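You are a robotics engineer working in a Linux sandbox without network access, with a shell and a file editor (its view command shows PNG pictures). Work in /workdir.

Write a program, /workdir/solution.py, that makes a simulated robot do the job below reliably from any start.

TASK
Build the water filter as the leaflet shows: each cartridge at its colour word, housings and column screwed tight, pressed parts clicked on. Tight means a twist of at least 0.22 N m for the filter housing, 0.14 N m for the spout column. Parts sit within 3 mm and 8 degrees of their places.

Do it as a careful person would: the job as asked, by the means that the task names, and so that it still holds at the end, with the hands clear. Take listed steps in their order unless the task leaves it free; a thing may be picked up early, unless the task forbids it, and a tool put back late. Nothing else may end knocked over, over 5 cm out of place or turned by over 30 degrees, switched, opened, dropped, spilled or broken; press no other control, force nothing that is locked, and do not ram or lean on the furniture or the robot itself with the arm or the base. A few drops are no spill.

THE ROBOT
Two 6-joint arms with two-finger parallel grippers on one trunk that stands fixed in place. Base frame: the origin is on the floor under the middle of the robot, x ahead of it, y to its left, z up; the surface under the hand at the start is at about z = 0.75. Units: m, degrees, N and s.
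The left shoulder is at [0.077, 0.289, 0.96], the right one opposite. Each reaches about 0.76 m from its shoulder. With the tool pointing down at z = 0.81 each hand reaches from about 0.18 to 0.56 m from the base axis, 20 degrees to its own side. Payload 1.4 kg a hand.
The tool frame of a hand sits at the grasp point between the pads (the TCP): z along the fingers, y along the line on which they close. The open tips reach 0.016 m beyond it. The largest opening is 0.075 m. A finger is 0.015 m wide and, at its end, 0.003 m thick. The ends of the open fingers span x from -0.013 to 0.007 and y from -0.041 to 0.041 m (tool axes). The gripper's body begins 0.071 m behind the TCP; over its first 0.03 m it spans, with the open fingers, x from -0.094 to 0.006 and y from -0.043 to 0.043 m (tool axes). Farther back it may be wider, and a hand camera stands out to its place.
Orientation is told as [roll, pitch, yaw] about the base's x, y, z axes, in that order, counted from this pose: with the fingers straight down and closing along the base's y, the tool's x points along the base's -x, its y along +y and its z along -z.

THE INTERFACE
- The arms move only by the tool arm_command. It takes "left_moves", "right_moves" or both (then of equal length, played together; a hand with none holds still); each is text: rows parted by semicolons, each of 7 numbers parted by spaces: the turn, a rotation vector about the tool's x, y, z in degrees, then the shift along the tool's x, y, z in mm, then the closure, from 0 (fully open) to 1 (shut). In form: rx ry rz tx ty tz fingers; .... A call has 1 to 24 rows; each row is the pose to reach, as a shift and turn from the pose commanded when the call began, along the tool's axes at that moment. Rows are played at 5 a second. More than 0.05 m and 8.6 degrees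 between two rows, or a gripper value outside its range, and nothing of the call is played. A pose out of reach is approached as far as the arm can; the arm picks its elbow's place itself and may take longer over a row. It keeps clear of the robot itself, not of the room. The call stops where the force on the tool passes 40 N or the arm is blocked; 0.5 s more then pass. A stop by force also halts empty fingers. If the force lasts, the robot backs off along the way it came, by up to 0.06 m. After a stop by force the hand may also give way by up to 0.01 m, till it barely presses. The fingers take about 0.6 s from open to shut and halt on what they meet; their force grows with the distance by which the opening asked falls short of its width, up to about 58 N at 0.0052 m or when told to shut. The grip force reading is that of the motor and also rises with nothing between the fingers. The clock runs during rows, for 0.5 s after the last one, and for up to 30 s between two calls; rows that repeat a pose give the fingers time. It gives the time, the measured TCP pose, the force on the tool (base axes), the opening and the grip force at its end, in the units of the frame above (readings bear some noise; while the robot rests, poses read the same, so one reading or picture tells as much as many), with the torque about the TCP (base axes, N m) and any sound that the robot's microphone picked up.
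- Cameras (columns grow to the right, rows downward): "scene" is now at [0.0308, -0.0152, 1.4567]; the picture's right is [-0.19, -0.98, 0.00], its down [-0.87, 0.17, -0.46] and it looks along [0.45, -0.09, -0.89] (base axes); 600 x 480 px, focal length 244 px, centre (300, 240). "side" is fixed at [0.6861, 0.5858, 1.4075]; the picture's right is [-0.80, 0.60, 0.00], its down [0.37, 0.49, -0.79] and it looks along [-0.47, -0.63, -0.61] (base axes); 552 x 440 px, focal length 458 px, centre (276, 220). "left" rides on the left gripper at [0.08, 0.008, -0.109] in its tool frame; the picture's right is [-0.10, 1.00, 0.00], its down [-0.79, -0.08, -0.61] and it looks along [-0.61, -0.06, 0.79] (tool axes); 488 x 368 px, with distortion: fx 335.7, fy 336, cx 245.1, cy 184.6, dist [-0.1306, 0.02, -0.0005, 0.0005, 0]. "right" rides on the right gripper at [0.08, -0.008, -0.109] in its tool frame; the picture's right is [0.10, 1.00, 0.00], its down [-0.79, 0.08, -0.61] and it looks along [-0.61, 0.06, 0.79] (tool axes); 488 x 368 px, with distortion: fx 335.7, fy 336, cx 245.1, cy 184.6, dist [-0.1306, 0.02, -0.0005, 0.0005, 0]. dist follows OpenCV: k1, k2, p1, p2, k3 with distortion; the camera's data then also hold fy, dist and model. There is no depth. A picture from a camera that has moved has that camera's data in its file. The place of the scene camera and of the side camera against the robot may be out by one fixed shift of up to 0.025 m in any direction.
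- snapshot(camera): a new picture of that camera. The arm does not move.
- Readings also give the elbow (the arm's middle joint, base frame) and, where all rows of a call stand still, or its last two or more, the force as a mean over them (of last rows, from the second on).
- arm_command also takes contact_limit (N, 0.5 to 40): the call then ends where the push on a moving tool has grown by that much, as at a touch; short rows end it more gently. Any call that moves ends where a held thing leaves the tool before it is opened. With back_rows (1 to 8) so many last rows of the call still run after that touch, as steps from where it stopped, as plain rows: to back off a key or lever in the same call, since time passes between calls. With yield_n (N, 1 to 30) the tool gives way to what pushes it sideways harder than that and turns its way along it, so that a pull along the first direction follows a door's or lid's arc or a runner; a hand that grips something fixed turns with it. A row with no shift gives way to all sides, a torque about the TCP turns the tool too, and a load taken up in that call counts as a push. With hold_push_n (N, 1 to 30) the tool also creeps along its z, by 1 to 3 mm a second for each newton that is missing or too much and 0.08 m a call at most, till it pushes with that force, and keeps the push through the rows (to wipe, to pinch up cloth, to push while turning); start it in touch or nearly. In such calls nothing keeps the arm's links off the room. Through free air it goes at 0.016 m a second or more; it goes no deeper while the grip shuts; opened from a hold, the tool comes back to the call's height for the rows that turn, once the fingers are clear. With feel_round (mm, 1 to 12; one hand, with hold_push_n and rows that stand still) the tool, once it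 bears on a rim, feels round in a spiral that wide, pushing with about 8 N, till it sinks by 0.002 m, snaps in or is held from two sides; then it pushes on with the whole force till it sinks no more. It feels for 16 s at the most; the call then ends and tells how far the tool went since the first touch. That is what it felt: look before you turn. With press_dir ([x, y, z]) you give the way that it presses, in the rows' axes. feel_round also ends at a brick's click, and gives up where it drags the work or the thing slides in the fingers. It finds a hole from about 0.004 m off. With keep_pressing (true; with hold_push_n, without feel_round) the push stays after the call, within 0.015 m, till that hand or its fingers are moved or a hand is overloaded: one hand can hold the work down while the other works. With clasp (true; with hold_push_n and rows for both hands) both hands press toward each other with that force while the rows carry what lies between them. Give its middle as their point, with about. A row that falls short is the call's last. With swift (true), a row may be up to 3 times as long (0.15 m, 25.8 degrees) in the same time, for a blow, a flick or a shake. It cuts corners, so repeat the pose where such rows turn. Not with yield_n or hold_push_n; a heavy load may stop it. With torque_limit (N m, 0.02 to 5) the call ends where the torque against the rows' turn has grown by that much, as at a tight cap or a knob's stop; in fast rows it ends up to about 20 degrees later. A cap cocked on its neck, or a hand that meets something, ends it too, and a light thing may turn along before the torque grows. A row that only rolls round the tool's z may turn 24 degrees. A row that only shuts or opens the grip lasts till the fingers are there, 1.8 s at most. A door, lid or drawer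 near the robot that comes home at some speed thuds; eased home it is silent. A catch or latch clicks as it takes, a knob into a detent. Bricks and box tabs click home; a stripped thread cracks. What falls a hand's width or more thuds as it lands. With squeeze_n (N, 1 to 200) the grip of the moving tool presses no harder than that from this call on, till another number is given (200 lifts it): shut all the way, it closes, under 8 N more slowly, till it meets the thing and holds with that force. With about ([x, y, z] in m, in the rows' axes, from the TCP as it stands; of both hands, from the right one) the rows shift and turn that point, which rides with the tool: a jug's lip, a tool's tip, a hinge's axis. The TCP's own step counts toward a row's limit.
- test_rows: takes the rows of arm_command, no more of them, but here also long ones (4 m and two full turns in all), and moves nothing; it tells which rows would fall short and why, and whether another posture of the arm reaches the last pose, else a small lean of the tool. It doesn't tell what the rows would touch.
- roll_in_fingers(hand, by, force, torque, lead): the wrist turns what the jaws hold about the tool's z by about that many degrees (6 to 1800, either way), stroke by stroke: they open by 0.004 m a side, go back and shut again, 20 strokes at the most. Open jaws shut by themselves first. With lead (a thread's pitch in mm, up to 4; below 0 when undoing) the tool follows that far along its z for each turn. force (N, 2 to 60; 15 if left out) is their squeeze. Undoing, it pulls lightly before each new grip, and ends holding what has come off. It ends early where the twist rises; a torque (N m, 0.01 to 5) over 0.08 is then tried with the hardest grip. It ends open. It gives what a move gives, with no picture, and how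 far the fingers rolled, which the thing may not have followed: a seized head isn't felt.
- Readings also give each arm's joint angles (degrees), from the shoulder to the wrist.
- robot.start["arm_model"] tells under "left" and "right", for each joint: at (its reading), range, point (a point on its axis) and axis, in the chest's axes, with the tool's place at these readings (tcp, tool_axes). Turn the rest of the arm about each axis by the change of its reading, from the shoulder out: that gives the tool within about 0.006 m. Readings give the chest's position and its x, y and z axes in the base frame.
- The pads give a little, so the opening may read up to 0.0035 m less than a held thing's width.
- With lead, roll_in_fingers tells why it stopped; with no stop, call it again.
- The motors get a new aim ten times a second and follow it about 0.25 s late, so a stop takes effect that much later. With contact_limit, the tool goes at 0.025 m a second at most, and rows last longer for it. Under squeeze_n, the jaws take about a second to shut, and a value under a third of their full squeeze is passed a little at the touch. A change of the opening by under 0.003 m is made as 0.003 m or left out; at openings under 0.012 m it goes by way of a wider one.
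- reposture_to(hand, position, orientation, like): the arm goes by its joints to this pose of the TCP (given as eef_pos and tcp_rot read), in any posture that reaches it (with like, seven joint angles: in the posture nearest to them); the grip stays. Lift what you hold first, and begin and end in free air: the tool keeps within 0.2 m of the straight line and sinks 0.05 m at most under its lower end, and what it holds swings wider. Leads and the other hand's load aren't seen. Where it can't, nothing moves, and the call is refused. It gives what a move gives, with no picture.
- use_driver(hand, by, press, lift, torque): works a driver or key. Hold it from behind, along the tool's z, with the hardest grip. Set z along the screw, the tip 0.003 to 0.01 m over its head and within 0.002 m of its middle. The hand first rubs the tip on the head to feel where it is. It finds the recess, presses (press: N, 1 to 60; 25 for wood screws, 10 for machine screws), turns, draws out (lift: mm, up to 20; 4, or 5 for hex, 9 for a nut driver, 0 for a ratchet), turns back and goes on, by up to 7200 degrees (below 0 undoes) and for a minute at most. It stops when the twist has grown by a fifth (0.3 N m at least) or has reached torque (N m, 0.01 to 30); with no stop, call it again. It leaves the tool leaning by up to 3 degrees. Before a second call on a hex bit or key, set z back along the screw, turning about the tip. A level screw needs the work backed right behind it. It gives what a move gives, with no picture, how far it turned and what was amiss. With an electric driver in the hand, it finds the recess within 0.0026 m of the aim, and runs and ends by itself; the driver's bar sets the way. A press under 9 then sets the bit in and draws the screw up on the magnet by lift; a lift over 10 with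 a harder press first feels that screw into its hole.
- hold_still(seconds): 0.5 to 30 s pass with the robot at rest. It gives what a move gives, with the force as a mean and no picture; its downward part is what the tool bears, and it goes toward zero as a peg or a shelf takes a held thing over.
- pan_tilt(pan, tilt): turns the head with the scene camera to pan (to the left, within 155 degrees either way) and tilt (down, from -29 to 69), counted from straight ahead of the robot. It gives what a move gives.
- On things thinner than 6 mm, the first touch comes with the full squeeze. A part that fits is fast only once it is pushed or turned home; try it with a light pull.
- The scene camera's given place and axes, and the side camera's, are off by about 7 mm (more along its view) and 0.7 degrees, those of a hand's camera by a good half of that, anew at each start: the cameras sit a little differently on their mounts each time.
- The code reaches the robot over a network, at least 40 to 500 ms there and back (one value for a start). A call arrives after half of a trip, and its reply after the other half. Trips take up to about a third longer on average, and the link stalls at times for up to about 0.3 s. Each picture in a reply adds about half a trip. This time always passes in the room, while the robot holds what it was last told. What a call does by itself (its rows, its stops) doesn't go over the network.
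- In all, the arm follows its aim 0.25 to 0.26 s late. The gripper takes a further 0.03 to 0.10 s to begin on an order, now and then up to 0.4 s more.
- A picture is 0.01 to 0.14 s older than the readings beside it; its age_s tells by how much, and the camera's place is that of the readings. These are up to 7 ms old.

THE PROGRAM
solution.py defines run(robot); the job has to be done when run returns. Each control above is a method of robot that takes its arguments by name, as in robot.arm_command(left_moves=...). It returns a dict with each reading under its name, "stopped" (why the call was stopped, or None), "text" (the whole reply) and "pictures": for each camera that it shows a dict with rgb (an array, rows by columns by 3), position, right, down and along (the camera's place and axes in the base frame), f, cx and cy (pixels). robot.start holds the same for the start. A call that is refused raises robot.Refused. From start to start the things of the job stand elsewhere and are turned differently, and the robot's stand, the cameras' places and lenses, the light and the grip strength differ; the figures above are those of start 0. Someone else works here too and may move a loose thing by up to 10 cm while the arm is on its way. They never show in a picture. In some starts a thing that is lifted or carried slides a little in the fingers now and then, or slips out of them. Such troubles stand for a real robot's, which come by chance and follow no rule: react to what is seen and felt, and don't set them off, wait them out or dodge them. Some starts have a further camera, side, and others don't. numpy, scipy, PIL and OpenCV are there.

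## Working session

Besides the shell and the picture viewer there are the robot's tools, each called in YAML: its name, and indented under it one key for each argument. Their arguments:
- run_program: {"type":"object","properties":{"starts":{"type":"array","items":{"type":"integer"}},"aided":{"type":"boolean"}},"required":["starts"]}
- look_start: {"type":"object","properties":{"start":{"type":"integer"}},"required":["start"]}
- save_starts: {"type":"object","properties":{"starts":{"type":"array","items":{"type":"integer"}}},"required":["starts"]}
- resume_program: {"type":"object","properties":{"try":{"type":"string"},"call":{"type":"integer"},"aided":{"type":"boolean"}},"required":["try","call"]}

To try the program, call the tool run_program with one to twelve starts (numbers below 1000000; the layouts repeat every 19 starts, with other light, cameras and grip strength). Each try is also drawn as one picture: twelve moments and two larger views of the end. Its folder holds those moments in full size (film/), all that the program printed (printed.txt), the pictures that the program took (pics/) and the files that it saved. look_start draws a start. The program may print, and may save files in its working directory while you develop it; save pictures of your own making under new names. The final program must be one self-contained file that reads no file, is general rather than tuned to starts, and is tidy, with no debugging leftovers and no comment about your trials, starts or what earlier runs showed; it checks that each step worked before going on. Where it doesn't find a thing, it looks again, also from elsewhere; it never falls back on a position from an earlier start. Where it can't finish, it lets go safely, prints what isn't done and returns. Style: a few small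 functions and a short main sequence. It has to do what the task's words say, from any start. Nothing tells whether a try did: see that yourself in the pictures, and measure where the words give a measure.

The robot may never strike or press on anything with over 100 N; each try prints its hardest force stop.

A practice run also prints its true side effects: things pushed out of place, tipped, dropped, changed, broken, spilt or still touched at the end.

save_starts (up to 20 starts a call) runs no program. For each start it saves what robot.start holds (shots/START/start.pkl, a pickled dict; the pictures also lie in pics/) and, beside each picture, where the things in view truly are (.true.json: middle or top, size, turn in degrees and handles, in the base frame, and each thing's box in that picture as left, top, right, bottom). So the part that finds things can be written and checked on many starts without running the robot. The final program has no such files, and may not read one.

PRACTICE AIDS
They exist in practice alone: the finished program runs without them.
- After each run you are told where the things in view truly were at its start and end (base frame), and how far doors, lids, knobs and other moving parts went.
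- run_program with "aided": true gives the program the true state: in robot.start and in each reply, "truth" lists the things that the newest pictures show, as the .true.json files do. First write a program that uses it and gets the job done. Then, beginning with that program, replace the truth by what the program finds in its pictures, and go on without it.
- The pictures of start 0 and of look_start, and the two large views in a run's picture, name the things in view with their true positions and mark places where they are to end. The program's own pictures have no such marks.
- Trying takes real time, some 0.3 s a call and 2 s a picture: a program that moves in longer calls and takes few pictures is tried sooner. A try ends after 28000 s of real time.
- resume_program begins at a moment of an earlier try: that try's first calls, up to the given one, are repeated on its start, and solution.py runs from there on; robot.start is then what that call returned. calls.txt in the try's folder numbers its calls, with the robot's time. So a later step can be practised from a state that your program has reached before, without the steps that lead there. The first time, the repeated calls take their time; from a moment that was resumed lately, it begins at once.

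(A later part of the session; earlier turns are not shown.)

```bash
cd /workdir && sed -n 520,1000p solution.py
```

```text
    u, _, v = np.linalg.svd(np.c_[picture['right'], picture['down'], picture['along']])
    return frame(u @ v, picture['position'])


class Hand:
    """One arm. It takes and gives true poses, and leads each joint by as much as friction holds it back."""

    def __init__(self, robot, rig, side):
        self.robot, self.rig, self.side, self.root = robot, rig, side, Rig.ROOT[side]
        self.outward, self.way, self.read, self.opening, self.asked = np.sign(self.root[1, 3]), np.zeros(6), None, OPEN, OPEN
        self.trusted, self.aligned, self.brightest, self.heard, self.load, self.grip = True, False, 0, '', None, None
        self.parking = tool((.26, self.outward * .42, 1), 10, self.outward * 20)
        self.note(robot.start)
        self.aim = self.read.copy()
        self.mount = inv(self.root @ forward(self.read)) @ camera_pose(robot.start['pictures'][side])

    def note(self, reply):
        turned = Rotation.from_euler('xyz', reply[self.side + '_tcp_rot'], degrees=True).as_matrix()
        self.note_pose(frame(turned @ DOWN, reply[self.side + '_eef_pos']))
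        self.width, self.torque = reply[self.side + '_width'], reply[self.side + '_ft_torque'][2]
        self.heard += str(reply.get('heard', ''))

    def note_pose(self, T):
        read = inverse(inv(self.root) @ T)
        if self.read is not None:
            self.way = np.where(abs(read - self.read) > rad(.15), np.sign(read - self.read), self.way)
        self.read, self.q = read, read - BACKLASH * self.way

    def pose(self):
        return self.rig.tool(self.side, self.q)

    def joints(self, T):
        return self.rig.joints(self.side, T)

    def balls(self):
        """Balls in the tool frame that stand for the gripper and what it holds."""
        held = carry(self.load.local, self.load.shape.corners) if self.load else np.zeros((0, 3))
        return np.vstack([gripper_balls(round(max(self.width, self.opening), 2)), np.pad(held, ((0, 0), (0, 1)))])

    def gap(self, T, blocks):
        """How near the wrist, the gripper and what it holds come to these obstacles, with the tool at the pose T."""
        return min(clearance(T, self.balls(), blocks), clearance(self.root, wrist_balls(self.joints(T)), blocks))

    def azimuth(self, point):
        return np.degrees(np.arctan2(*(point - self.root[:3, 3])[1::-1]))

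    def reaches(self, T):
        return self.room(self.joints(T), max(self.width, self.opening)) > 0

    def room(self, q, width):
        """The gap that the hand, opened to this width, keeps to the trunk and the upper arm at these joint angles."""
        T, balls = forward(q), gripper_balls(round(width, 3))
        if not np.all((q > LOW) & (q < HIGH)):
            return -1
        if T[0, 3] > .32:
            return 1
        x, y, z = turn(1, -q[1]) @ (turn(2, -q[0]) @ carry(T, (.09, 0, -.121)) - [.02, 0, 0])
        return min(trunk_gap(self.root @ T, balls[:-2]) - 6 * MM, trunk_gap(self.root @ T, balls[-2:]),
                   norm([x, max(abs(y) - .02, 0), min(z, 0)]) - .062)

    def nearest(self, T):
        """The pose T or, where that is out of reach, one that is nearer to the shoulder or leans forward."""
        out = unit((T[:3, 3] - self.root[:3, 3]) * [1, 1, 0])
        for back, lean in sorted(itertools.product(range(-60, 201, 15), range(0, 41, 8)), key=lambda c: abs(c[0]) + 3 * c[1]):
            pose = frame(twist([*np.cross(out, UP) * rad(lean), 0, 0, 0])[:3, :3] @ T[:3, :3], T[:3, 3] - out * back * MM)
            if self.reaches(pose) and self.joints(pose)[2] > LOW[2] + rad(4):
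                return pose
        return T

    def send(self, aims, **options):
        """Plays these joint aims as rows."""
        back, rows = inv(forward(self.aim)), []
        for aim in aims:
            x = untwist(back @ forward(aim))
            rows.append(' '.join(f'{v:.3f}' for v in (*np.degrees(x[:3]), *x[3:] / MM, 1 - self.opening / OPEN)))
        try:
            reply = self.robot.arm_command(**{self.side + '_moves': '; '.join(rows)}, **options)
        except self.robot.Refused as refusal:
            raise Mishap(refusal)
        self.note(reply)
        self.aim, self.asked = aims[-1].copy(), self.opening
        if reply['stopped'] or any('out of reach' in key for key in reply):
            self.aim, self.trusted = self.read.copy(), False
            blocked = differ(forward(self.read), forward(aims[-1]), 15, 10)
            return reply['stopped'] or ('the arm was blocked' if blocked else None)

    def play(self, *aims, rest=1, until='torque grew', **options):
        """Sets the fingers, goes through these joint aims and rests at the last. True if the expected stop ended that."""
        rows, stretch = [self.aim], 3 if options.get('swift') else 1
        for aim in aims:
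            rows += in_steps(rows[-1], aim, stretch)
        rows = rows[int(self.opening == self.asked):] + rows[-1:] * rest
        while rows:
            rows[:1] = in_steps(self.aim, rows[0], stretch)
            stopped, rows = self.send(rows[:24], **options), rows[24:]
            if stopped and until not in stopped:
                raise Mishap(stopped)
            if stopped:
                return True
        return False

    def follow(self, poses, free=True, **options):
        """Moves through these poses. After a free move, the joints' lag shows where the aim really is."""
        start, at, aims, lead = self.q, self.q.copy(), [], self.aim - self.q
        for pose in poses:
            q = np.clip(self.joints(pose), LOW - .02, HIGH + .02)
            going = abs(q - at) > rad(.07)
            lead[going], at[going] = (FRICTION * np.sign(q - at))[going], q[going]
            aims.append(q + lead)
        stopped = self.play(*aims, **options)
        if free and not stopped:
            slid = (abs(self.q - start) > rad(1)) & (abs(lead) == FRICTION)
            self.aim += slid * (.5 if self.trusted else 1) * (self.q + lead - self.aim)
            self.aim, self.trusted = self.q + np.clip(self.aim - self.q, -1.3 * FRICTION, 1.3 * FRICTION), True
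        return stopped

    def path(self, goals, step=35 * MM):
        poses = [self.pose()]
        for goal in goals:
            poses += sweep(self.root, poses[-1], goal, step)
            poses += poses[-1:] * (step > 20 * MM and goal is not goals[-1])
        return poses[1:]

    def go(self, *goals, step=35 * MM, **options):
        return self.follow(self.path(goals, step), **options)

    def holding(self, T):
        """The tool's pose that puts the held thing at the pose T."""
        return T @ inv(self.load.local)

    def push(self, T, force):
        """Pushes the held thing down along the upright through T with this force. Gives its height over T."""
        G = self.holding(raised(T, self.height_over(T)))
        self.play(self.pressing(G, self.load.local, force), rest=3, until='blocked')
        return self.height_over(T)

    def pressing(self, G, local, force):
        """The joint aim with which the tool at the pose G pushes a thing, held at the pose local, down with this force."""
        q = self.joints(G)
        lead = FRICTION * np.sign(self.joints(raised(G, -force * MM / 10)) - q)
        return q + lead - force * self.motion(q, local)[:, 2] / STIFFNESS

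    def peck(self, T, depth):
        """Sets the held thing down through the pose T by the shoulder joint alone, so that friction in the others
        cannot spoil its aim. Gives how far below T it got."""
        shoulder, bias = np.eye(6)[1], np.zeros(3)
        line = self.motion(self.joints(self.holding(T)), self.load.local)[1]
        for allowed in np.linspace(1, 2.2, 8) * MM:
            hover = frame(p=bias + line / line[2] * 4 * MM) @ self.holding(T)
            self.go(raised(hover, 10 * MM), hover, step=6 * MM)
            foot = self.load.pose()[:3, 3] - T[:3, 3]
            miss = foot - line / line[2] * foot[2]
            if norm(miss) < allowed:
                break
            bias = np.clip(bias - .4 * miss, -2.5 * MM, 2.5 * MM)
        if norm(miss) > 4 * MM:
            raise Mishap('the hand is held up on its way')
        aim = np.where(shoulder, self.q + FRICTION, self.aim)
        self.play(*(aim - shoulder * (foot[2] + depth) / line[2] * k / 4 for k in range(1, 5)))
        return -self.height_over(T)

    def height_over(self, T):
        return self.load.pose()[2, 3] - T[2, 3]

    def motion(self, q, local):
        """How the foot of a thing, held at the pose local, moves with each joint."""
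        feet = np.array([(self.rig.tool(self.side, q + d) @ local)[:3, 3] for d in np.eye(7, 6) * 1e-6])
        return (feet[:6] - feet[6]) / 1e-6

    def jaws(self, width, rest=1, **options):
        self.opening = min(width, OPEN)
        return self.play(rest=rest, **options)

    def look(self):
        """A new picture. The first ones with open fingers also tell how the camera sits on the hand."""
        picture = self.robot.snapshot(camera=self.side)['pictures'][self.side]
        self.note_pose(camera_pose(picture) @ inv(self.mount))
        if not self.aligned and self.width > OPEN - MM / 2:
            self.brightest = np.maximum(self.brightest, picture['rgb'])
            self.aligned = any(self.rig.see_fingers(self, View({**picture, 'rgb': rgb}, self.rig.camera(self)))
                               for rgb in (picture['rgb'], self.brightest))
        view = View(picture, self.rig.camera(self))
        view.hand, view.q, view.tool = self, self.q, self.pose()
        view.gripper = view.project(gripper_pieces(self.width), view.tool)
        view.mask()
        return view


class Mishap(Exception):
    """A step did not go as meant, and may be tried again."""


class Unfinished(Exception):
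    """The job cannot be finished."""


def in_steps(start, end, stretch):
    """Joint aims from start to end, near enough to each other for one row each."""
    x = untwist(inv(forward(start)) @ forward(end))
    if max(norm(x[:3]) / rad(8.4), norm(x[3:]) / (49 * MM)) < stretch and abs(end - start).max() < 1:
        return [end]
    return in_steps(start, (start + end) / 2, stretch) + in_steps((start + end) / 2, end, stretch)


def sweep(root, start, end, step):
    """Poses from start to end, eased, on a line that bends round the arm's first joint where it is near that."""
    a, b = start[:3, 3] - root[:3, 3], end[:3, 3] - root[:3, 3]
    swings, outs = np.arctan2(*np.transpose([a, b])[1::-1]), norm([a[:2], b[:2]], axis=1)
    Ra, Rb = (turn(2, -swing) @ T[:3, :3] for swing, T in zip(swings, (start, end)))
    roll = inverse(inv(root) @ end)[5] - inverse(inv(root) @ start)[5]
    lean = Rotation.from_matrix(Ra.T @ Rb @ turn(2, -roll)).as_rotvec()
    count = int(1.25 * max(norm(b - a) / step, (norm(lean) + abs(roll - swings[1] + swings[0])) / rad(7.5))) + 1
    poses = []
    for t in np.arange(1, count + 1) / count:
        t = .5 * t + .5 * t * t * (3 - 2 * t)
        p = a + (b - a) * t
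        p[:2] *= max(1, min(np.interp(t, (0, 1), outs), .35) / norm(p[:2]))
        R = turn(2, np.arctan2(p[1], p[0])) @ Ra @ cv2.Rodrigues(lean * t)[0] @ turn(2, roll * t)
        poses.append(frame(R, root[:3, 3] + p))
    return poses


# ---------------------------------------------------------------- the parts' shapes

# Two chroma figures and their tolerance; how red, green and blue change on leaving the colour (0: any way);
# and the brightness, against the bright parts of a picture, at which a pixel surely hasn't and surely has it.
Colour = namedtuple('Colour', 'red green tolerance cue shade', defaults=((0, 0, 0), (-1, 0)))
BLUE = Colour(-.14, -.23, .13, (1.1, 0, -.7))
ORANGE = Colour(.3, .14, .11, (-1, 1, 0))
RED = Colour(.5, 0, .2, (-1, 1, 0))
GREEN = Colour(-.27, .19, .16, (1.3, -1.3, 0))
BLACK = Colour(0, -.02, .12, (.58, .58, .58), (.45, .3))
WHITE = Colour(.01, .02, .08, shade=(.27, .4))
PALE = Colour(0, 0, .08, shade=(.12, .25))
MIRROR = Colour(0, 0, 9)
CLEAR = None


class Shape:
    """Upright drums (bottom, top, radius, colour) and tubes (centre line, radius, colour), in millimetres.
    The uppermost drum may have a bevel, and the last tube a dark bore at its end."""

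    def __init__(self, drums=(), tubes=(), bevel=0, bore=0):
        self.bore = bore * MM
        self.bevels = np.r_[np.zeros(len(drums))[1:], bevel * MM]
        self.drums = [(low * MM, high * MM, radius * MM, colour) for low, high, radius, colour in drums]
        self.tubes = [(np.array(line) * MM, radius * MM, colour) for line, radius, colour in tubes]
        pieces = [(np.vstack([circle(UP * z, radius, 0, 12)[0] for z in (low, high)]), colour) for low, high, radius, colour in self.drums]
        pieces += [(np.vstack([line[k:k + 4] + way * radius for way in (*np.eye(3), *-np.eye(3))]), colour)
                   for line, radius, colour in self.tubes for k in range(0, len(line) - 1, 3)]
        self.corners = np.vstack([corners for corners, _ in pieces])
        self.bodies = [corners for corners, colour in pieces if colour is not CLEAR]
        self.height, self.hidden = self.corners[:, 2].max(), -1
        self.keyed, self.tall = bool(drums and tubes), self.height > 40 * MM
        self.core = Shape(drums) if self.keyed else self
        self.radius = norm(self.core.corners[:, :2], axis=1).max()
        self.slender = not tubes and self.height > 2.5 * self.radius

    def postures(self, point):
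        """The poses in which the shape may rest with its middle over this point: upright, then lying or, for a ring, leaning."""
        tipped = [(np.eye(4), 1)]
        if self.slender:
            tipped.append((frame(turn(1, np.pi / 2), (-self.height / 2, 0, self.radius)), int(np.pi * self.height / (6 * MM)) | 1))
        if not self.drums:
            tipped += [(frame(turn(1, tilt), UP * WALL * MM * np.sin(tilt)), int(25 * np.sin(tilt))) for tilt in rad([20, 34, 48])]
        return [flat(*point, 2 * np.pi * k / count) @ T for T, count in tipped for k in range(count)]

    def below_deck(self, T):
        return carry(T, self.corners)[:, 2].min() < TABLE + DECK - 12 * MM

    def sunk(self, depth):
        """The same shape, of which nothing shows below this height."""
        shape = copy.copy(self)
        shape.hidden = depth
        return shape

    def front(self):
        """The same shape, of which only the nozzle or hook shows."""
        shape = copy.copy(self)
        shape.drums = [(*drum[:3], CLEAR) for drum in self.drums]
        return shape

    def visible(self, points, eye):
        rays = points[:, None] + unit(eye - points)[:, None] * np.geomspace(MM, .12, 24)[:, None]
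        away, z = np.hypot(rays[..., 0], rays[..., 1]), rays[..., 2]
        hits = [(z > low - 1e-5) & (z < high + 1e-5) & (away < np.minimum(radius, radius - bevel + high - z) - MM / 10)
                for (low, high, radius, _), bevel in zip(self.drums, self.bevels)]
        for line, radius, _ in self.tubes * self.keyed:
            ahead = np.linspace(line[:-1], line[1:], 4).reshape(-1, 3) - points[:, None]
            along = (ahead * unit(eye - points)[:, None]).sum(2)
            hits.append((along > 4 * radius) & ((ahead ** 2).sum(2) - along ** 2 < radius ** 2))
        return (points[:, 2] > self.hidden) & ~np.hstack([np.zeros((len(points), 1), bool), *hits]).any(1)

    def blocks(self, T):
        """The room that the shape takes at the pose T."""
        rods = [(UP * low, UP * high, radius) for low, high, radius, _ in self.drums]
        rods += [(line[0], line[-1] * [1, 1, 0] + UP * line[:, 2].max(), radius) for line, radius, _ in self.tubes]
        rods = rods if self.drums else [(UP * self.height, UP * self.height, self.radius)]
        return [block(*carry(T, [a, b]), radius, radius * norm(np.cross(T[:3, :3] @ unit(b - a), UP))) for a, b, radius in rods]

    def outline(self, eye):
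        """The edges that show from the point eye."""
        lines, tubes = [], list(self.tubes)
        for k, ((low, high, radius, colour), bevel) in enumerate(zip(self.drums, self.bevels)):
            if colour is CLEAR:
                continue
            count = 24 if radius > 8 * MM else 12
            points, along, out, cue = circle(UP * high, radius - bevel, colour.cue, count)
            far = (out @ eye < 0)[:, None]
            points += far * (((eye - points) * (out + UP)).sum(1, keepdims=True) > 0) * (out - UP) * bevel
            covered = k + 1 < len(self.drums) and self.drums[k + 1][2] > radius - MM
            lines.append((points, along, np.tile(UP, (count, 1)), cue) if covered else (points, along, out, cue * far * steep(eye, high)))
            if k == 0 or any(colour.cue):
                lines.append(circle(UP * low, radius, colour.cue, count))
            if high - low > 7 * MM:
                count = 3 + int((high - low) / (12 * MM))
                tubes.append((np.linspace(low + 2 * MM, high - 2 * MM, count)[:, None] * UP, radius, colour))
        for line, radius, colour in tubes:
            along, toward = unit(np.gradient(line, axis=0)), eye - line
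            toward -= along * (toward * along).sum(1, keepdims=True)
            for side in (-1, 1):
                out = unit(side * np.cross(along, unit(toward)) + toward * radius / (toward ** 2).sum(1, keepdims=True))
                lines.append((line + out * radius, along, out, np.ones((len(line), 3)) * colour.cue))
        outline = join(lines + (self.hook_ends(eye) if self.keyed and self.tall and abs(unit(eye)[1]) < .2 else []))
        shown = self.visible(outline[0], eye)
        outline = tuple(column[shown] for column in outline)
        if self.bore and unit(eye - self.tubes[-1][0][-1])[0] > .3:
            points, along, out, cue = circle(0, self.bore, BRIGHTER, 12)
            outline = join([outline, (points[:, ::-1] + self.tubes[-1][0][-1], along[:, ::-1], out[:, ::-1], cue)])
        return outline

    def hook_ends(self, eye):
        """The crest and the mouth of a hook, which alone tell its height and distance when it points at the eye."""
        line, radius, colour = self.tubes[-1]
        rays = unit(line - eye)
        crest = rays[:, 2].argmax()
        side = unit(np.cross(rays[crest], UP))
        out = np.array([np.cross(side, rays[crest]) * np.cos(a) + side * np.sin(a) * way for a in (.3, .45, .6, .75, .9) for way in (-1, 1)])
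        mouth = circle(line[-1], radius, colour.cue, 24)
        near = mouth[2] @ unit((eye - line[-1]) * [1, 1, 0]) > .5
        return [(line[crest] + out * radius, np.cross(out, rays[crest]), out, 0 * out), tuple(column[near] for column in mouth)]

    def skin(self, eye):
        """Points on the faces that show from the point eye, by colour."""
        facing = np.arctan2(eye[1], eye[0]) + np.array([-.6, 0, .6])
        facing = np.c_[np.cos(facing), np.sin(facing), np.zeros(3)]
        patches = [(line + unit(eye - line) * radius, colour) for line, radius, colour in self.tubes]
        for low, high, radius, colour in self.drums:
            wall = [facing * radius + UP * (low + (high - low) * t) for t in (.3, .7)] * int(high - low > 7 * MM)
            top = [circle(UP * (high + MM / 50), radius * .65, 0, 6)[0]] * int(steep(eye, high) or not wall)
            patches.append((np.vstack(wall + top), colour))
        skins = {colour: np.vstack([points for points, other in patches if other == colour]) for _, colour in patches}
        skins = [(points[self.visible(points, eye)], colour) for colour, points in skins.items() if colour not in (CLEAR, MIRROR)]
        return [skin for skin in skins if len(skin[0])]


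def steep(eye, height):
    """Whether a glossy level face at this height shows the eye its own colour rather than its surroundings."""
    return eye[2] - height > .55 * norm(eye[:2])


def arc(x, z, radius, start, end, count):
    return [(x + radius * np.cos(a), 0, z + radius * np.sin(a)) for a in rad(np.linspace(start, end, count))]


def cartridge(colour):
    return Shape([(0, 94, 19.1, colour), (94, 100, 19.3, PALE), (100, 108.3, 6, PALE)], bevel=.4)


# How many there are; the levels for the fingertips; the squeeze; how far it goes into what takes it, and how high over
# the deck it then sits; and for a part with a front, the headings that the hand may have against it and how far it
# leans forward on its peg.
Part = namedtuple('Part', 'shape count levels squeeze entry seat turns lean', defaults=(0, (0,), 0))
WALL = 25.8
HOOK = (arc(24.5, 62.1, 24.5, 180, 90, 10) + [(x, 0, 86.6) for x in range(28, 49, 4)] + arc(50.2, 74.1, 12.5, 90, 0, 8)
        + [(62.7, 0, z) for z in (70.5, 67, 64, 61)])
PARTS = {
    'housing': Part(Shape([(0, 13.2, 27.4, BLUE), (13.2, 115.4, 26.5, CLEAR), (115.4, 133, 16.8, BLUE)], bevel=2), 3, (69, 118), 35, 10, 4),
    'orange cartridge': Part(cartridge(ORANGE), 1, (50, 66, 82), 30, 19),
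    'black cartridge': Part(cartridge(BLACK), 1, (50, 66, 82), 30, 19),
    'white cartridge': Part(cartridge(WHITE), 1, (50, 66, 82), 30, 19),
    'cap': Part(Shape([(0, 14, 11.8, BLUE)], bevel=1.2), 3, (4,), 25, 8, 100),
    'knob': Part(Shape([(0, 18.9, 13.2, GREEN)], bevel=2.2), 1, (5, 8), 50, 9.5),
    'limiter': Part(Shape([(0, 19.4, 6.2, RED)], bevel=.8), 1, (10,), 20, 11.2),
    'seal': Part(Shape(tubes=[([(x, z, 2) for x, _, z in arc(0, 0, WALL, 0, 350, 36)], 2.15, BLACK)]), 3, (0,), 8, 5, 14, (0, 180)),
    'column': Part(Shape([(0, 54.6, 14.8, MIRROR), (54.6, 60, 9.5, PALE), (60, 72.8, 5.3, PALE)], bevel=.4), 1, (34, 42), 30, 11.2),
    'elbow': Part(Shape([(0, 34, 14.5, PALE), (34, 37, 12, PALE)],
                        [([(x, 0, 29) for x in xs], radius, PALE) for xs, radius in (((16, 18), 5.6), ((22, 23.5, 25), 4.9), ((27, 27.9), 4.1))],
                        bore=2.5),
                  1, (14, 22), 50, 11.2, 0, (180, 170, 190, 160, 200, 150, 210, 0, 15, -15)),
    'strainer': Part(Shape([(0, 19.3, 6.5, PALE)], bevel=.2), 1, (10,), 20, 11.2),
    'spout': Part(Shape([(0, 26.6, 9.7, MIRROR), (26.6, 29.1, 6.9, PALE), (29.1, 59.5, 4.2, MIRROR)], [(HOOK, 4.2, MIRROR)]),
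                  1, (46,), 50, 13, 60, (180, 0), 3.3),
}


# ---------------------------------------------------------------- finding shapes in pictures

def likeness(view, colour):
    """How well each pixel has this colour, from 0 to 255. The dark grey fingers give the white balance."""
    if colour not in view.maps:
        fingers = np.zeros(view.grey.shape, np.uint8)
        for piece in view.gripper[[1, 4]]:
            cv2.fillConvexPoly(fingers, cv2.convexHull(piece.round().astype(np.int32)), 1)
        grey = view.rgb[(fingers > 0) & (view.grey < np.percentile(view.grey[fingers > 0], 70))].mean(0) + 3
        r, g, b = np.moveaxis(view.rgb * grey.mean() / grey, 2, 0)
        total = r + g + b
        red, green, shade = (r - g) / (total + 12), (g - b) / (total + 12), total / np.percentile(total[::3, ::3], 90)
        like = np.exp(-((red - colour.red) ** 2 + (green - colour.green) ** 2) ** 2 / colour.tolerance ** 4)
        view.maps[colour] = np.uint8(255 * like * np.clip((shade - colour.shade[0]) / (colour.shade[1] - colour.shade[0]), 0, 1))
    return view.maps[colour]


def edge_maps(view):
    """For eight directions, one below the other: how surely an edge across that direction runs by each pixel."""
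    if 'edges' not in view.maps:
        rgb = cv2.GaussianBlur(view.rgb, (0, 0), .7)
        gx, gy = (cv2.Sobel(rgb, -1, *d) / 8 / (rgb.mean(2, keepdims=True) + 15) for d in ((1, 0), (0, 1)))
        across = [norm(gx * np.cos(a) + gy * np.sin(a), axis=2) for a in np.arange(8, dtype=np.float32) * np.pi / 8]
        maps = [np.clip((across[k] - 1.5 * across[k - 4] - .005) / .04, 0, 1) for k in range(8)]
        view.maps['edges'] = cv2.dilate(np.uint8(255 * np.vstack(maps)), np.ones((3, 3)))
    return view.maps['edges']


def colour_score(view, shape, T, shifts):
    """For each shift of the pose T, how well the worst of the shape's colours suits the picture, outside the hand's shadow."""
    scores = [np.ones(len(shifts))]
    for points, colour in shape.skin(carry(inv(T), view.pose[:3, 3])):
        pixels, seen = view.sight(points, T, shifts)
        seen &= (carry(T, points) - view.tool[:3, 3]) @ view.tool[:3, 2] + (shifts @ view.tool[:3, 2])[:, None] > -20 * MM
        scores.append(((sample(likeness(view, colour), pixels) * seen).sum(1) / 255 + .4) / (seen.sum(1) + .5))
    return np.min(scores, 0)


def edge_score(view, shape, T, shifts):
    """For each shift of the pose T, how much of the shape's outline is there and how much of it is in sight."""
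    outline = shape.outline(carry(inv(T), view.pose[:3, 3]))
    way = (np.arctan2(*view.normals(outline, T).T[::-1]) * 8 / np.pi).round() % 8
    pixels, seen = view.sight(outline[0], T, shifts)
    pixels[..., 1] += way * len(view.grey)
    return (sample(edge_maps(view), pixels) * seen).sum(1) / 255 / (seen.sum(1) + 3), seen.mean(1)


def weight(view, T):
    """How much a view tells of a thing at the pose T."""
    return min(1, (.3 / norm(view.pose[:3, 3] - T[:3, 3])) ** 2)


def grid(cells, step):
    line = (np.arange(cells) - (cells - 1) / 2) * step
    return np.array([(x, y, 0) for x in line for y in line])


def scan(views, shape, T, tiles, cells=30, step=3 * MM):
    """How well the shape suits all the views at each place of a grid of tiles round the pose T: shifts and scores."""
    shifts = grid(cells, step)
    middles = (np.moveaxis(np.indices((*tiles, 1)), 0, -1)[:, :, 0] - np.subtract((*tiles, 1), 1) / 2) * cells * step
    total, weights = np.zeros((2, tiles[0] * cells, tiles[1] * cells))
    for view in views:
        score, share = np.zeros((2, *total.shape))
        for i, j in np.ndindex(*tiles):
            at, tile = frame(p=middles[i, j]) @ T, np.s_[i * cells:(i + 1) * cells, j * cells:(j + 1) * cells]
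            edge_on = not shape.drums and abs(unit(carry(inv(at), view.pose[:3, 3]))[2]) < .35
            seen = view.sight(UP[None] * shape.height / 2, at, shifts)[1][:, 0] if weight(view, at) > .3 and not edge_on else [0]
            if np.mean(seen) > .1:
                suits = colour_score(view, shape, at, shifts)
                edges, seen = edge_score(view, shape, at, shifts) if (suits * seen).max() > .3 else (0, seen)
                score[tile], share[tile] = np.reshape([suits * edges, seen ** 2 * weight(view, at)], (2, cells, cells))
        total += cv2.dilate(score, np.ones((3, 3))) * share
        weights += share
    score = cv2.GaussianBlur(total / (weights + .5), (0, 0), .7)
    shifts = (middles[:, None, :, None] + shifts.reshape(cells, 1, cells, 3)).reshape(*total.shape, 3)
    return shifts, score - cv2.GaussianBlur(score, (0, 0), 24 * MM / step)


def best_heading(views, shape, T):
    """The pose T, turned so that the shape's nozzle or hook suits the views best."""
    def suits(T):
        found = [(edge_score(view, shape, T, grid(5, 1.5 * MM)), weight(view, T)) for view in views]
        return sum((edges * seen).max() * share for (edges, seen), share in found)
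```

```bash
cd /workdir && sed -n 1000,1420p solution.py
```

```text
    return max((T @ flat(0, 0, 0, rad(degrees)) for degrees in range(0, 360, 6)), key=suits)


def agreement(view, shape, T, level=False):
    """How well a shape's edges, or its level ones alone, are met in a picture, and how much of them is in sight."""
    lines = shape.outline(carry(inv(T), view.pose[:3, 3]))
    pixels, normals, contrast = view.edges(lines, T, 3)
    seen = np.isfinite(contrast)
    if level:
        seen &= abs((normals * unit(view.project(lines[0] + UP * MM, T) - view.project(lines[0], T))).sum(1)) > .6
    misses = ((view.project(lines[0], T) - pixels) * normals).sum(1)
    edges = np.minimum(contrast / .12, 1) * np.exp(-(misses / (.8 + .1 / norm(view.pose[:3, 3] - T[:3, 3]))) ** 2)
    return edges[seen].sum() / (seen.sum() + 3), seen.mean()


def fit(view, shape, T, doubt, guess):
    """Fits a shape, expected at the pose T, to a picture. Gives the pose, how well it suits and how much is in sight."""
    def match(T, reach):
        return edge_matches(view, shape.outline(carry(inv(T), view.pose[:3, 3])), T, reach)

    T = T @ twist(adjust(view, T, doubt, match, (8, 4, 2), guess)[0])
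    edges, seen = agreement(view, shape, T)
    return T, edges * colour_score(view, shape, T, grid(1, 0))[0], seen


def shading(view):
    """How the brightness rises down the picture, with strong edges toned down."""
    slope = cv2.Sobel(cv2.GaussianBlur(view.grey, (0, 0), 1), -1, 0, 1) / 8
    return slope / np.sqrt(abs(slope) + .01)


def portrait(view, shape, T):
    """Points all over the side of a shape that the view shows, and the shading there; None if it shows too little."""
    eye, points = carry(inv(T), view.pose[:3, 3]), []
    rods = [(np.arange(low - MM, high + 2 * MM, .7 * MM)[:, None] * UP, radius)
            for low, high, radius, colour in shape.drums if colour is not CLEAR]
    rods += [(np.linspace(line[:-1], line[1:], 5, False, axis=1).reshape(-1, 3), radius) for line, radius, _ in shape.tubes]
    for line, radius in rods:
        along = unit(np.gradient(line, axis=0))
        side = unit(np.cross(along, eye - line))
        points += [line + radius * (np.cross(side, along) * np.cos(a) + side * np.sin(a)) for a in np.linspace(-1.2, 1.2, 12)]
    points = np.vstack(points)
    pixels, seen = view.sight(points, T)
    seen &= shape.visible(points, eye)
    return (points[seen], sample(shading(view), pixels)[seen]) if seen.sum() > 100 else None


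def resemblance(view, points, shades, T, shifts):
    """For each shift of the pose T, how much the view resembles a portrait."""
    pixels, seen = view.sight(points, T, shifts)
    found = sample(shading(view), pixels) * seen
    return found @ shades / (norm(found, axis=1) * norm(shades * seen, axis=1) + 1e-6)


def sharpness(view, shape, T):
    """How much of a shape's outline lies on edges that stand out from what is right beside them."""
    outline = shape.outline(carry(inv(T), view.pose[:3, 3]))
    (pixels, seen), normals = view.sight(outline[0], T), view.normals(outline, T)
    profile = sample(view.rgb, pixels[:, None] + np.arange(-4.5, 4.6, .75)[:, None] * normals[:, None])
    change = norm(profile[:, 2:] - profile[:, :-2], axis=2) / (profile.mean((1, 2))[:, None] + 15)
    return np.clip((change[:, 4:7].max(1) - change[:, [0, 1, -2, -1]].mean(1)) / .1, 0, 1)[seen].sum() / (seen.sum() + 3)


def fit_front(view, shape, T, doubt, guess):
    """Fits a shape as fit does, but tries the headings near the guess's at which its nozzle or hook seems to show."""
    def worth(found):
        return found[1] + 3 * sharpness(view, front, found[0]) - .7 * abs(heading(inv(guess) @ found[0])) ** .5

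    angles, front = rad(np.arange(-24, 25)), shape.front()
    scores = [max(sharpness(view, front, swivelled(guess, angle) @ frame(p=(0, y * MM, 0))) for y in (-.5, 0, .5)) for angle in angles]
    scores, likely = np.convolve(scores, (.25, .5, .25), 'same'), [0]
    for _ in range(4):
        likely.append(angles[scores.argmax()])
        scores[abs(angles - likely[-1]) < rad(3.5)] = 0
    return max((fit(view, shape, swivelled(T, angle), doubt, swivelled(guess, angle)) for angle in likely), key=worth)


# ---------------------------------------------------------------- what stands on the table

# The base's body in pieces, as each hides only what is beyond it.
BRICKS = np.array([list(itertools.product((x, x + 25), (y, y + 21), (0, 30)))
                   for x in range(-125, 125, 25) for y in range(-63, 63, 21)]) * MM
TRAY = TABLE + 3.7 * MM
SEEN = .2
# Places (x, y to the hand's own side), pitch and yaw from which a hand sees its half of the table.
SURVEY = ((.44, .05, 20, -90), (.34, .05, 10, -60), (.28, .15, 20, 60), (.28, .25, 20, 60), (.44, .25, 20, 90), (.52, .22, 35, 10),
          (.5, .38, 35, 0), (.34, .35, 20, 90), (.28, .35, 20, -60), (.24, .45, 10, -30), (.46, .46, 25, -45), (.24, .25, -5, 0))
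# Pitches, and swings away from the arm's own heading, from which a hand looks at a point.
LOOKS = ((10, 0), (30, 0), (10, 50), (40, 30), (5, -50), (20, -35), (25, 60), (45, -25), (50, 0), (35, -50),
         (-10, 25), (0, 90), (0, -90), (-20, -30), (-25, 0))


def world():
    return np.eye(4)


def apart(A, B):
    return norm(A[:2, 3] - B[:2, 3])


def backdrop(x, y):
    """The room behind the work that the hands keep out of: for the leaflet's sloping stand and for all that is farther back."""
    slope = [block((x + .17 + .04 * k, y - .14, TABLE), (x + .17 + .04 * k, y - .5, TABLE), .05, .022 * (k + 1)) for k in range(6)]
    return slope + [block((x + .44, -1, TABLE), (x + .44, 1, TABLE), .2, .5)]


class Thing:
    """A part, at its pose in the frame of what carries it: the table, the base or a hand."""

    def __init__(self, kind, T):
        self.kind, self.part, self.shape = kind, PARTS[kind], PARTS[kind].shape
        self.carrier, self.local, self.home, self.mounted = world, T, T, False
        self.failed, self.turned, self.portrait = [], 0, None

    def put(self, T, carrier=None):
        self.carrier = carrier or self.carrier
        self.local = inv(self.carrier()) @ T

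    def pose(self):
        return self.carrier() @ self.local

    def middle(self):
        return carry(self.pose(), UP * self.shape.height / 2)

    def top(self):
        return carry(self.pose(), self.shape.corners)[:, 2].max()

    def lies(self):
        return self.shape.slender and self.pose()[2, 2] < .5

    def under(self, T, shape):
        """Whether this thing stands under or inside that shape at the pose T."""
        return apart(self.pose(), T) < 15 * MM and self.top() < T[2, 3] + shape.height


class Bench:
    """The hands, the base and the parts: where they are, and how to see them and get by them."""

    def __init__(self, robot):
        self.rig, self.things, self.vacant, self.phantoms, self.backdrop = Rig(), [], [], [], []
        self.hands = [Hand(robot, self.rig, side) for side in ('right', 'left')]

    def on_base(self, points, margin=0):
        return (abs(carry(inv(self.rig.base()), points)[..., :2]) < BRICKS[-1, -1, :2] - margin).all(-1)

    def base_blocks(self):
        base = self.rig.base()
        deck = [block(*carry(base, [(x * MM, y * MM, DECK) for x in (-108, 108)]), 21 * MM) for y in (-42, 0, 42)]
        collars = [block(*carry(base, [hole, hole + UP * collar(hole)[0]]), collar(hole)[2], 3 * MM) for hole in HOLES]
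        return deck + collars + [block(*carry(base, [PIN, PIN]), 4 * MM, 10 * MM)]

    def obstacles(self, hand):
        if not self.things:
            return [block(UP * .89, UP * .89, 2)] + self.backdrop
        blocks = [one for thing in self.things if thing is not hand.load for one in thing.shape.blocks(thing.pose())]
        return blocks + self.base_blocks() + self.backdrop + [block(UP * .762, UP * .762, 2)]

    def move(self, hand, goal):
        """Takes a hand to the goal by the lowest route that keeps clear of everything, with the other out of the way."""
        for other in self.hands:
            if other is not hand and norm(other.pose()[:3, 3] - other.parking[:3, 3]) > .05:
                other.go(*self.route(other, other.parking))
        hand.go(*self.route(hand, goal))

    def route(self, hand, goal):
        start, balls, blocks = hand.pose(), hand.balls(), self.obstacles(hand)

        def margin(goals):
            poses = [start] + hand.path(goals)
            gaps = np.array([hand.gap(T, blocks) for T in poses])
            way = np.cumsum([0, *norm(np.diff([carry(T, balls[::9, :3])[:, :2] for T in poses], axis=0), axis=2).max(1)])
            spare = [(gaps - np.minimum(np.minimum(gaps[0] + slope * way, gaps[-1] + slope * (way[-1] - way)), most)).min() + 3 * MM
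                     for slope, most in ((.3, 22 * MM), (1.5, 45 * MM))]
            wide = spare[1] / 8 if hand.load and hand.load.shape.tall else 0
            return min(spare[0], wide) - sum(not hand.reaches(T) for T in poses[1:-1]) * 4 * MM

        best = margin([goal]), [goal]
        for z in np.arange(min(start[2, 3], goal[2, 3]) + .02, 1.1, .02):
            if best[0] < 0:
                over = [hand.nearest(raised(T, z - T[2, 3])) for T in (start, goal) if z > T[2, 3] + 5 * MM]
                goals = [*filter(hand.reaches, over), goal]
                best = max(best, (margin(goals), goals), key=lambda route: route[0])
        return best[1]

    def mask(self, view, T=None, shape=None):
        """Tells a view what may hide this shape at the pose T or, with none, what may hide the base."""
        others = [thing for thing in self.things if thing.kind != 'seal'
                  and (T is None or not thing.under(raised(T, 9 * MM), shape))]
        beside_base = T is not None and shape.below_deck(T)
        bodies = [carry(thing.pose(), body) for thing in others for body in thing.shape.bodies]
        view.mask(bodies + list(carry(self.rig.base(), BRICKS)) * int(beside_base))

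    def measure(self, view, thing, doubt, shifts=(), hidden=-1):
        """Fits a thing to a view from where it should be, and from the likeliest of these shifts away from there.
        Gives its pose and how well that suits."""
        T, shape = thing.pose(), thing.shape
        core = (shape if shape.tall and view.hand.load is thing else shape.core).sunk(hidden)
        self.mask(view, T, shape)
        starts = [T]
        if len(shifts):
            scores = colour_score(view, core, T, shifts) * edge_score(view, core, T, shifts)[0]
            for _ in range(3):
                starts.append(frame(p=shifts[scores.argmax()]) @ T)
                scores[norm(shifts - shifts[scores.argmax()], axis=1) < 5 * MM] = 0
        if not shape.drums:
            starts = starts[:2] + [T @ twist([np.cos(a) / 6, np.sin(a) / 6, 0, 0, 0, 0]) for T in starts[:2] for a in range(6)]
        T, quality, seen = max((fit(view, core, thing.pose(), doubt, guess) for guess in starts), key=lambda found: found[1])
        if shape.keyed:
            T, quality, seen = fit_front(view, shape, thing.pose(), doubt, T)
        return T, quality * min(seen / (.25 if len(shifts) else .1), 1)

    def see_base(self, view):
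        """Fits the base: freely where its print shows that it has been pushed, else close to where it was."""
        rig, base, state = self.rig, self.rig.base(), copy.deepcopy((self.rig.x, self.rig.P))
        self.mask(view)
        rig.loosen_base(8, 4)
        seen = rig.see_base(view, (12, 5, 3, 2), base) and differ(base, rig.base(), 3, 1.2)
        if not seen:
            rig.x, rig.P = state
            view.pose = rig.camera(view.hand)
            rig.loosen_base(1, .4)
            seen = rig.see_base(view)
        return seen

    def vantages(self, hand, point):
        """Poses from which the hand's camera sees this point, as low as is safe."""
        middle = point + unit((hand.root[:3, 3] - point) * [1, 1, 0]) * min(.04, max(point[0] - .25, 0))
        blocks = self.obstacles(hand)
        for pitch, swing in LOOKS:
            R = tool(middle, pitch, hand.azimuth(middle) + swing * hand.outward)[:3, :3]
            eye, ray = R @ [.08, 0, -.109], R @ [-.35, 0, .937]
            poses = (frame(R, middle - eye + ray * (height + eye[2]) / ray[2]) for height in (.12, .15, .18, .21, .24))
            poses = (T for T in poses if not behind_trunk(T[:3, 3] + eye, point - [.025, 0, .015]) and hand.reaches(T)
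                     and hand.gap(T, blocks) > 15 * MM)
            yield from itertools.islice(poses, 1)

    def find_base(self, hand):
        """Looks for the base, first where it was last seen."""
        spots = [np.array([x, y, TABLE + DECK]) for x, y in ((.47, -.09), (.36, -.05), (.55, -.1), (.45, .1), (.45, -.25))]
        spots = [self.rig.base()[:3, 3] + UP * DECK] * 3 * self.rig.found + spots * 2
        for count in range(12):
            poses = list(self.vantages(hand, spots.pop(0)))
            if not poses:
                continue
            self.move(hand, poses[count % min(len(poses), 3)])
            view = hand.look()
            if self.things and self.see_base(view):
                return
            if self.things and count == 2:
                self.rig.loosen_base(60, 15)
            if not self.things or count >= 2:
                found, likeliest = self.rig.find_base(view)
                if found:
                    return
                spots.insert(count % 2, likeliest[:3, 3] + UP * DECK)
        raise Mishap('the base was not found')

    def calibrate(self, hand):
        """Learns the errors of an arm by looking at the base from several sides."""
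        self.find_base(hand)
        good = 0
        for T in list(self.vantages(hand, self.rig.base()[:3, 3] + UP * DECK)) * 2:
            if good < 5:
                self.move(hand, T)
                good += self.rig.see_base(hand.look(), (10, 4, 2))
        if good < 3:
            raise Mishap('the base was not seen well enough')

    def survey(self, hand, jitter=0):
        """Views of the hand's half of the table."""
        views, hand.opening = [], 0
        for x, y, pitch, yaw in SURVEY:
            T = tool((x, y * hand.outward, .96), pitch, yaw * hand.outward + jitter)
            if hand.reaches(T) and hand.gap(T, self.obstacles(hand)) > 15 * MM:
                self.move(hand, T)
                views.append(hand.look())
                if not self.things:
                    self.rig.see_base(views[-1])
        return views

    def take_stock(self):
        """Finds the base, calibrates both arms on it and finds the parts."""
        views = []
        self.rig.forget()
        for hand in self.hands:
            hand.aligned, hand.opening = False, OPEN
            self.calibrate(hand)
            self.backdrop = backdrop(*self.rig.base()[:2, 3])
            views += self.survey(hand)
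        self.rig.pin(lambda x: x[48:])
        for kind in PARTS:
            self.detect(views, kind)

    def candidates(self, views, shape, middle, tiles, fallen):
        """Things of this shape that the views seem to show, with their scores. One that may have fallen is also sought
        lying, and on the base's deck."""
        bodies, base = [carry(thing.pose(), thing.shape.corners) for thing in self.things], self.rig.base()
        rails = 0 if shape.drums else 2 * MM if fallen else 5 * MM
        floors = [((*middle, TRAY + rails), tiles, False), ((*base[:2, 3], TABLE + DECK), (3, 3), True)]
        for point, tiles, on_deck in floors[:1 + fallen]:
            for view in views:
                view.pose = self.rig.tool(view.hand.side, view.q) @ self.rig.mount(view.hand)
                view.mask(bodies + list(carry(base, BRICKS)) * (not on_deck))
            for k, T in enumerate(shape.postures(point)[:None if fallen else 1]):
                shifts, scores = scan(views, shape.core, T, tiles)
                there = self.on_base(point + shifts) if on_deck else ~self.on_base(point + shifts, 12 * MM)
                peaks = there & (scores == cv2.dilate(scores, np.ones((3, 3)))) & (scores > .08)
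                for shift, score in zip(shifts[peaks], scores[peaks]):
                    yield score * (.8 if k and shape.drums else .9 if k else 1) * (.8 if on_deck else 1), frame(p=shift) @ T

    def detect(self, views, kind, middle=(.47, 0), tiles=(8, 15), leniency=1):
        """Adds the things of this kind that the views show and that are missing."""
        def worth(score, thing):
            return score * .6 ** sum(norm(phantom.middle() - thing.middle()) < 15 * MM for phantom in phantoms)

        def in_the_way(other, thing):
            room = max(other.shape.radius + shape.radius - 8 * MM, 15 * MM)
            return (other.kind == kind or not other.mounted) and norm((other.middle() - thing.middle())[:2]) < room

        shape, phantoms = PARTS[kind].shape, [phantom for phantom in self.phantoms if phantom.kind == kind]
        least = .14 if kind in ('housing', 'orange cartridge', 'cap', 'knob', 'limiter') else .26
        found = [(score, Thing(kind, T)) for score, T in self.candidates(views, shape, middle, tiles, bool(phantoms))]
        for score, thing in sorted(found, key=lambda one: -worth(*one)):
            if self.missing(kind) and worth(score, thing) > least * leniency and not any(in_the_way(other, thing) for other in self.things):
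                if shape.keyed:
                    thing.put(best_heading([view for view in views if view.sight(thing.middle()[None])[1][0]], shape, thing.pose()))
                thing.failed = [pose for phantom in phantoms for pose in phantom.failed]
                self.things.append(thing)

    def missing(self, kind):
        return sum(thing.kind == kind for thing in self.things) < PARTS[kind].count

    @contextlib.contextmanager
    def wary_of(self, thing):
        """Meanwhile keeps the hands above wherever this thing may have got to."""
        top = [*thing.middle()[:2], TRAY + thing.shape.height]
        self.backdrop.append(block(top, top, .15))
        try:
            yield
        finally:
            self.backdrop.pop()

    def loose(self, kind):
        """The things of this kind that are yet to be mounted. With none at hand it looks for them, ever more widely."""
        def found():
            return [thing for thing in self.things if thing.kind == kind and not thing.mounted]

        for lost in [phantom for phantom in self.phantoms if phantom.kind == kind and self.missing(kind)][-1:]:
            with self.wary_of(lost):
                self.detect(self.look_round(lost.middle()), kind, lost.middle()[:2], (4, 4))
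        for jitter, leniency in (15, .9), (-15, .6):
            if not found():
                self.detect([view for hand in self.hands for view in self.survey(hand, jitter)], kind, leniency=leniency)
        if not found():
            raise Unfinished(f'no {kind} was found')
        return found()

    def nearer(self, point):
        return min(self.hands, key=lambda hand: norm(point - hand.root[:3, 3]))

    def look_round(self, point):
        """Views of the table round a point."""
        hand = self.nearer(point)
        views, hand.opening = [], 0
        for k, (x, y) in enumerate(point[:2] + [(0, 0), (.06, .06), (.06, -.06), (-.05, -.06), (-.05, .06)]):
            poses = list(self.vantages(hand, np.array([max(x, .2), y, TABLE + DECK])))
            if poses:
                self.move(hand, poses[k % len(poses)])
                views.append(hand.look())
        return views

    def lose(self, thing):
        """Forgets a thing that is not where it should be."""
        thing.put(thing.pose(), world)
        self.things.remove(thing)
        self.phantoms.append(thing)
        for hand in self.hands:
            hand.load = None if hand.load is thing else hand.load


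# ---------------------------------------------------------------- choosing how to hold a part

# The tool's pose in the part's frame, the height of the fingertips there, the part's width, and what speaks against it.
Grip = namedtuple('Grip', 'frame level width cost')
Plan = namedtuple('Plan', 'cost hand grip poses')
PITCHES = -27, -20, -15, -10, 0, 10, 20, 27, 34, 41, 48, 55, 62
ROOM = 17 * MM


def pitch_cost(pitch):
    return ((pitch - 18) / 20) ** 2


def pad_height(pitch):
    """How many millimetres the middle of the pads is above the fingertips."""
    return 6 * np.cos(rad(pitch)) + 6.5 * abs(np.sin(rad(pitch)))


def wall_grip(radius, level, pitch, turn, cost=0):
    """A grip on the wall of a ring, at the ring's +y side."""
    side = 1 if abs(turn) < 90 else -1
    T = flat(0, 0, 0, rad(turn)) @ tool((0, side * radius * MM, level * MM), pitch) @ frame(p=(-pitch / 7 * MM, 0, -16 * MM))
    return Grip(T, level * MM, 4.3 * MM, pitch_cost(pitch) + cost)


@functools.cache
def grips(kind):
    part, found = PARTS[kind], []
    for (rank, level), pitch, turn in itertools.product(enumerate(part.levels), PITCHES, part.turns):
        if kind == 'seal':
            found.append(wall_grip(WALL, level, pitch, turn))
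            continue
        height = level + pad_height(pitch)
        width = 2 * next(radius for _, high, radius, _ in part.shape.drums if high > level * MM)
        cost = pitch_cost(pitch) + rank * (4 if kind == 'housing' else 1) + (np.sin(rad(turn)) / .35) ** 2
        found.append(Grip(tool(UP * height * MM, pitch, turn) @ frame(p=(0, 0, -10 * MM)), level * MM, width, cost))
    return found


@functools.cache
```

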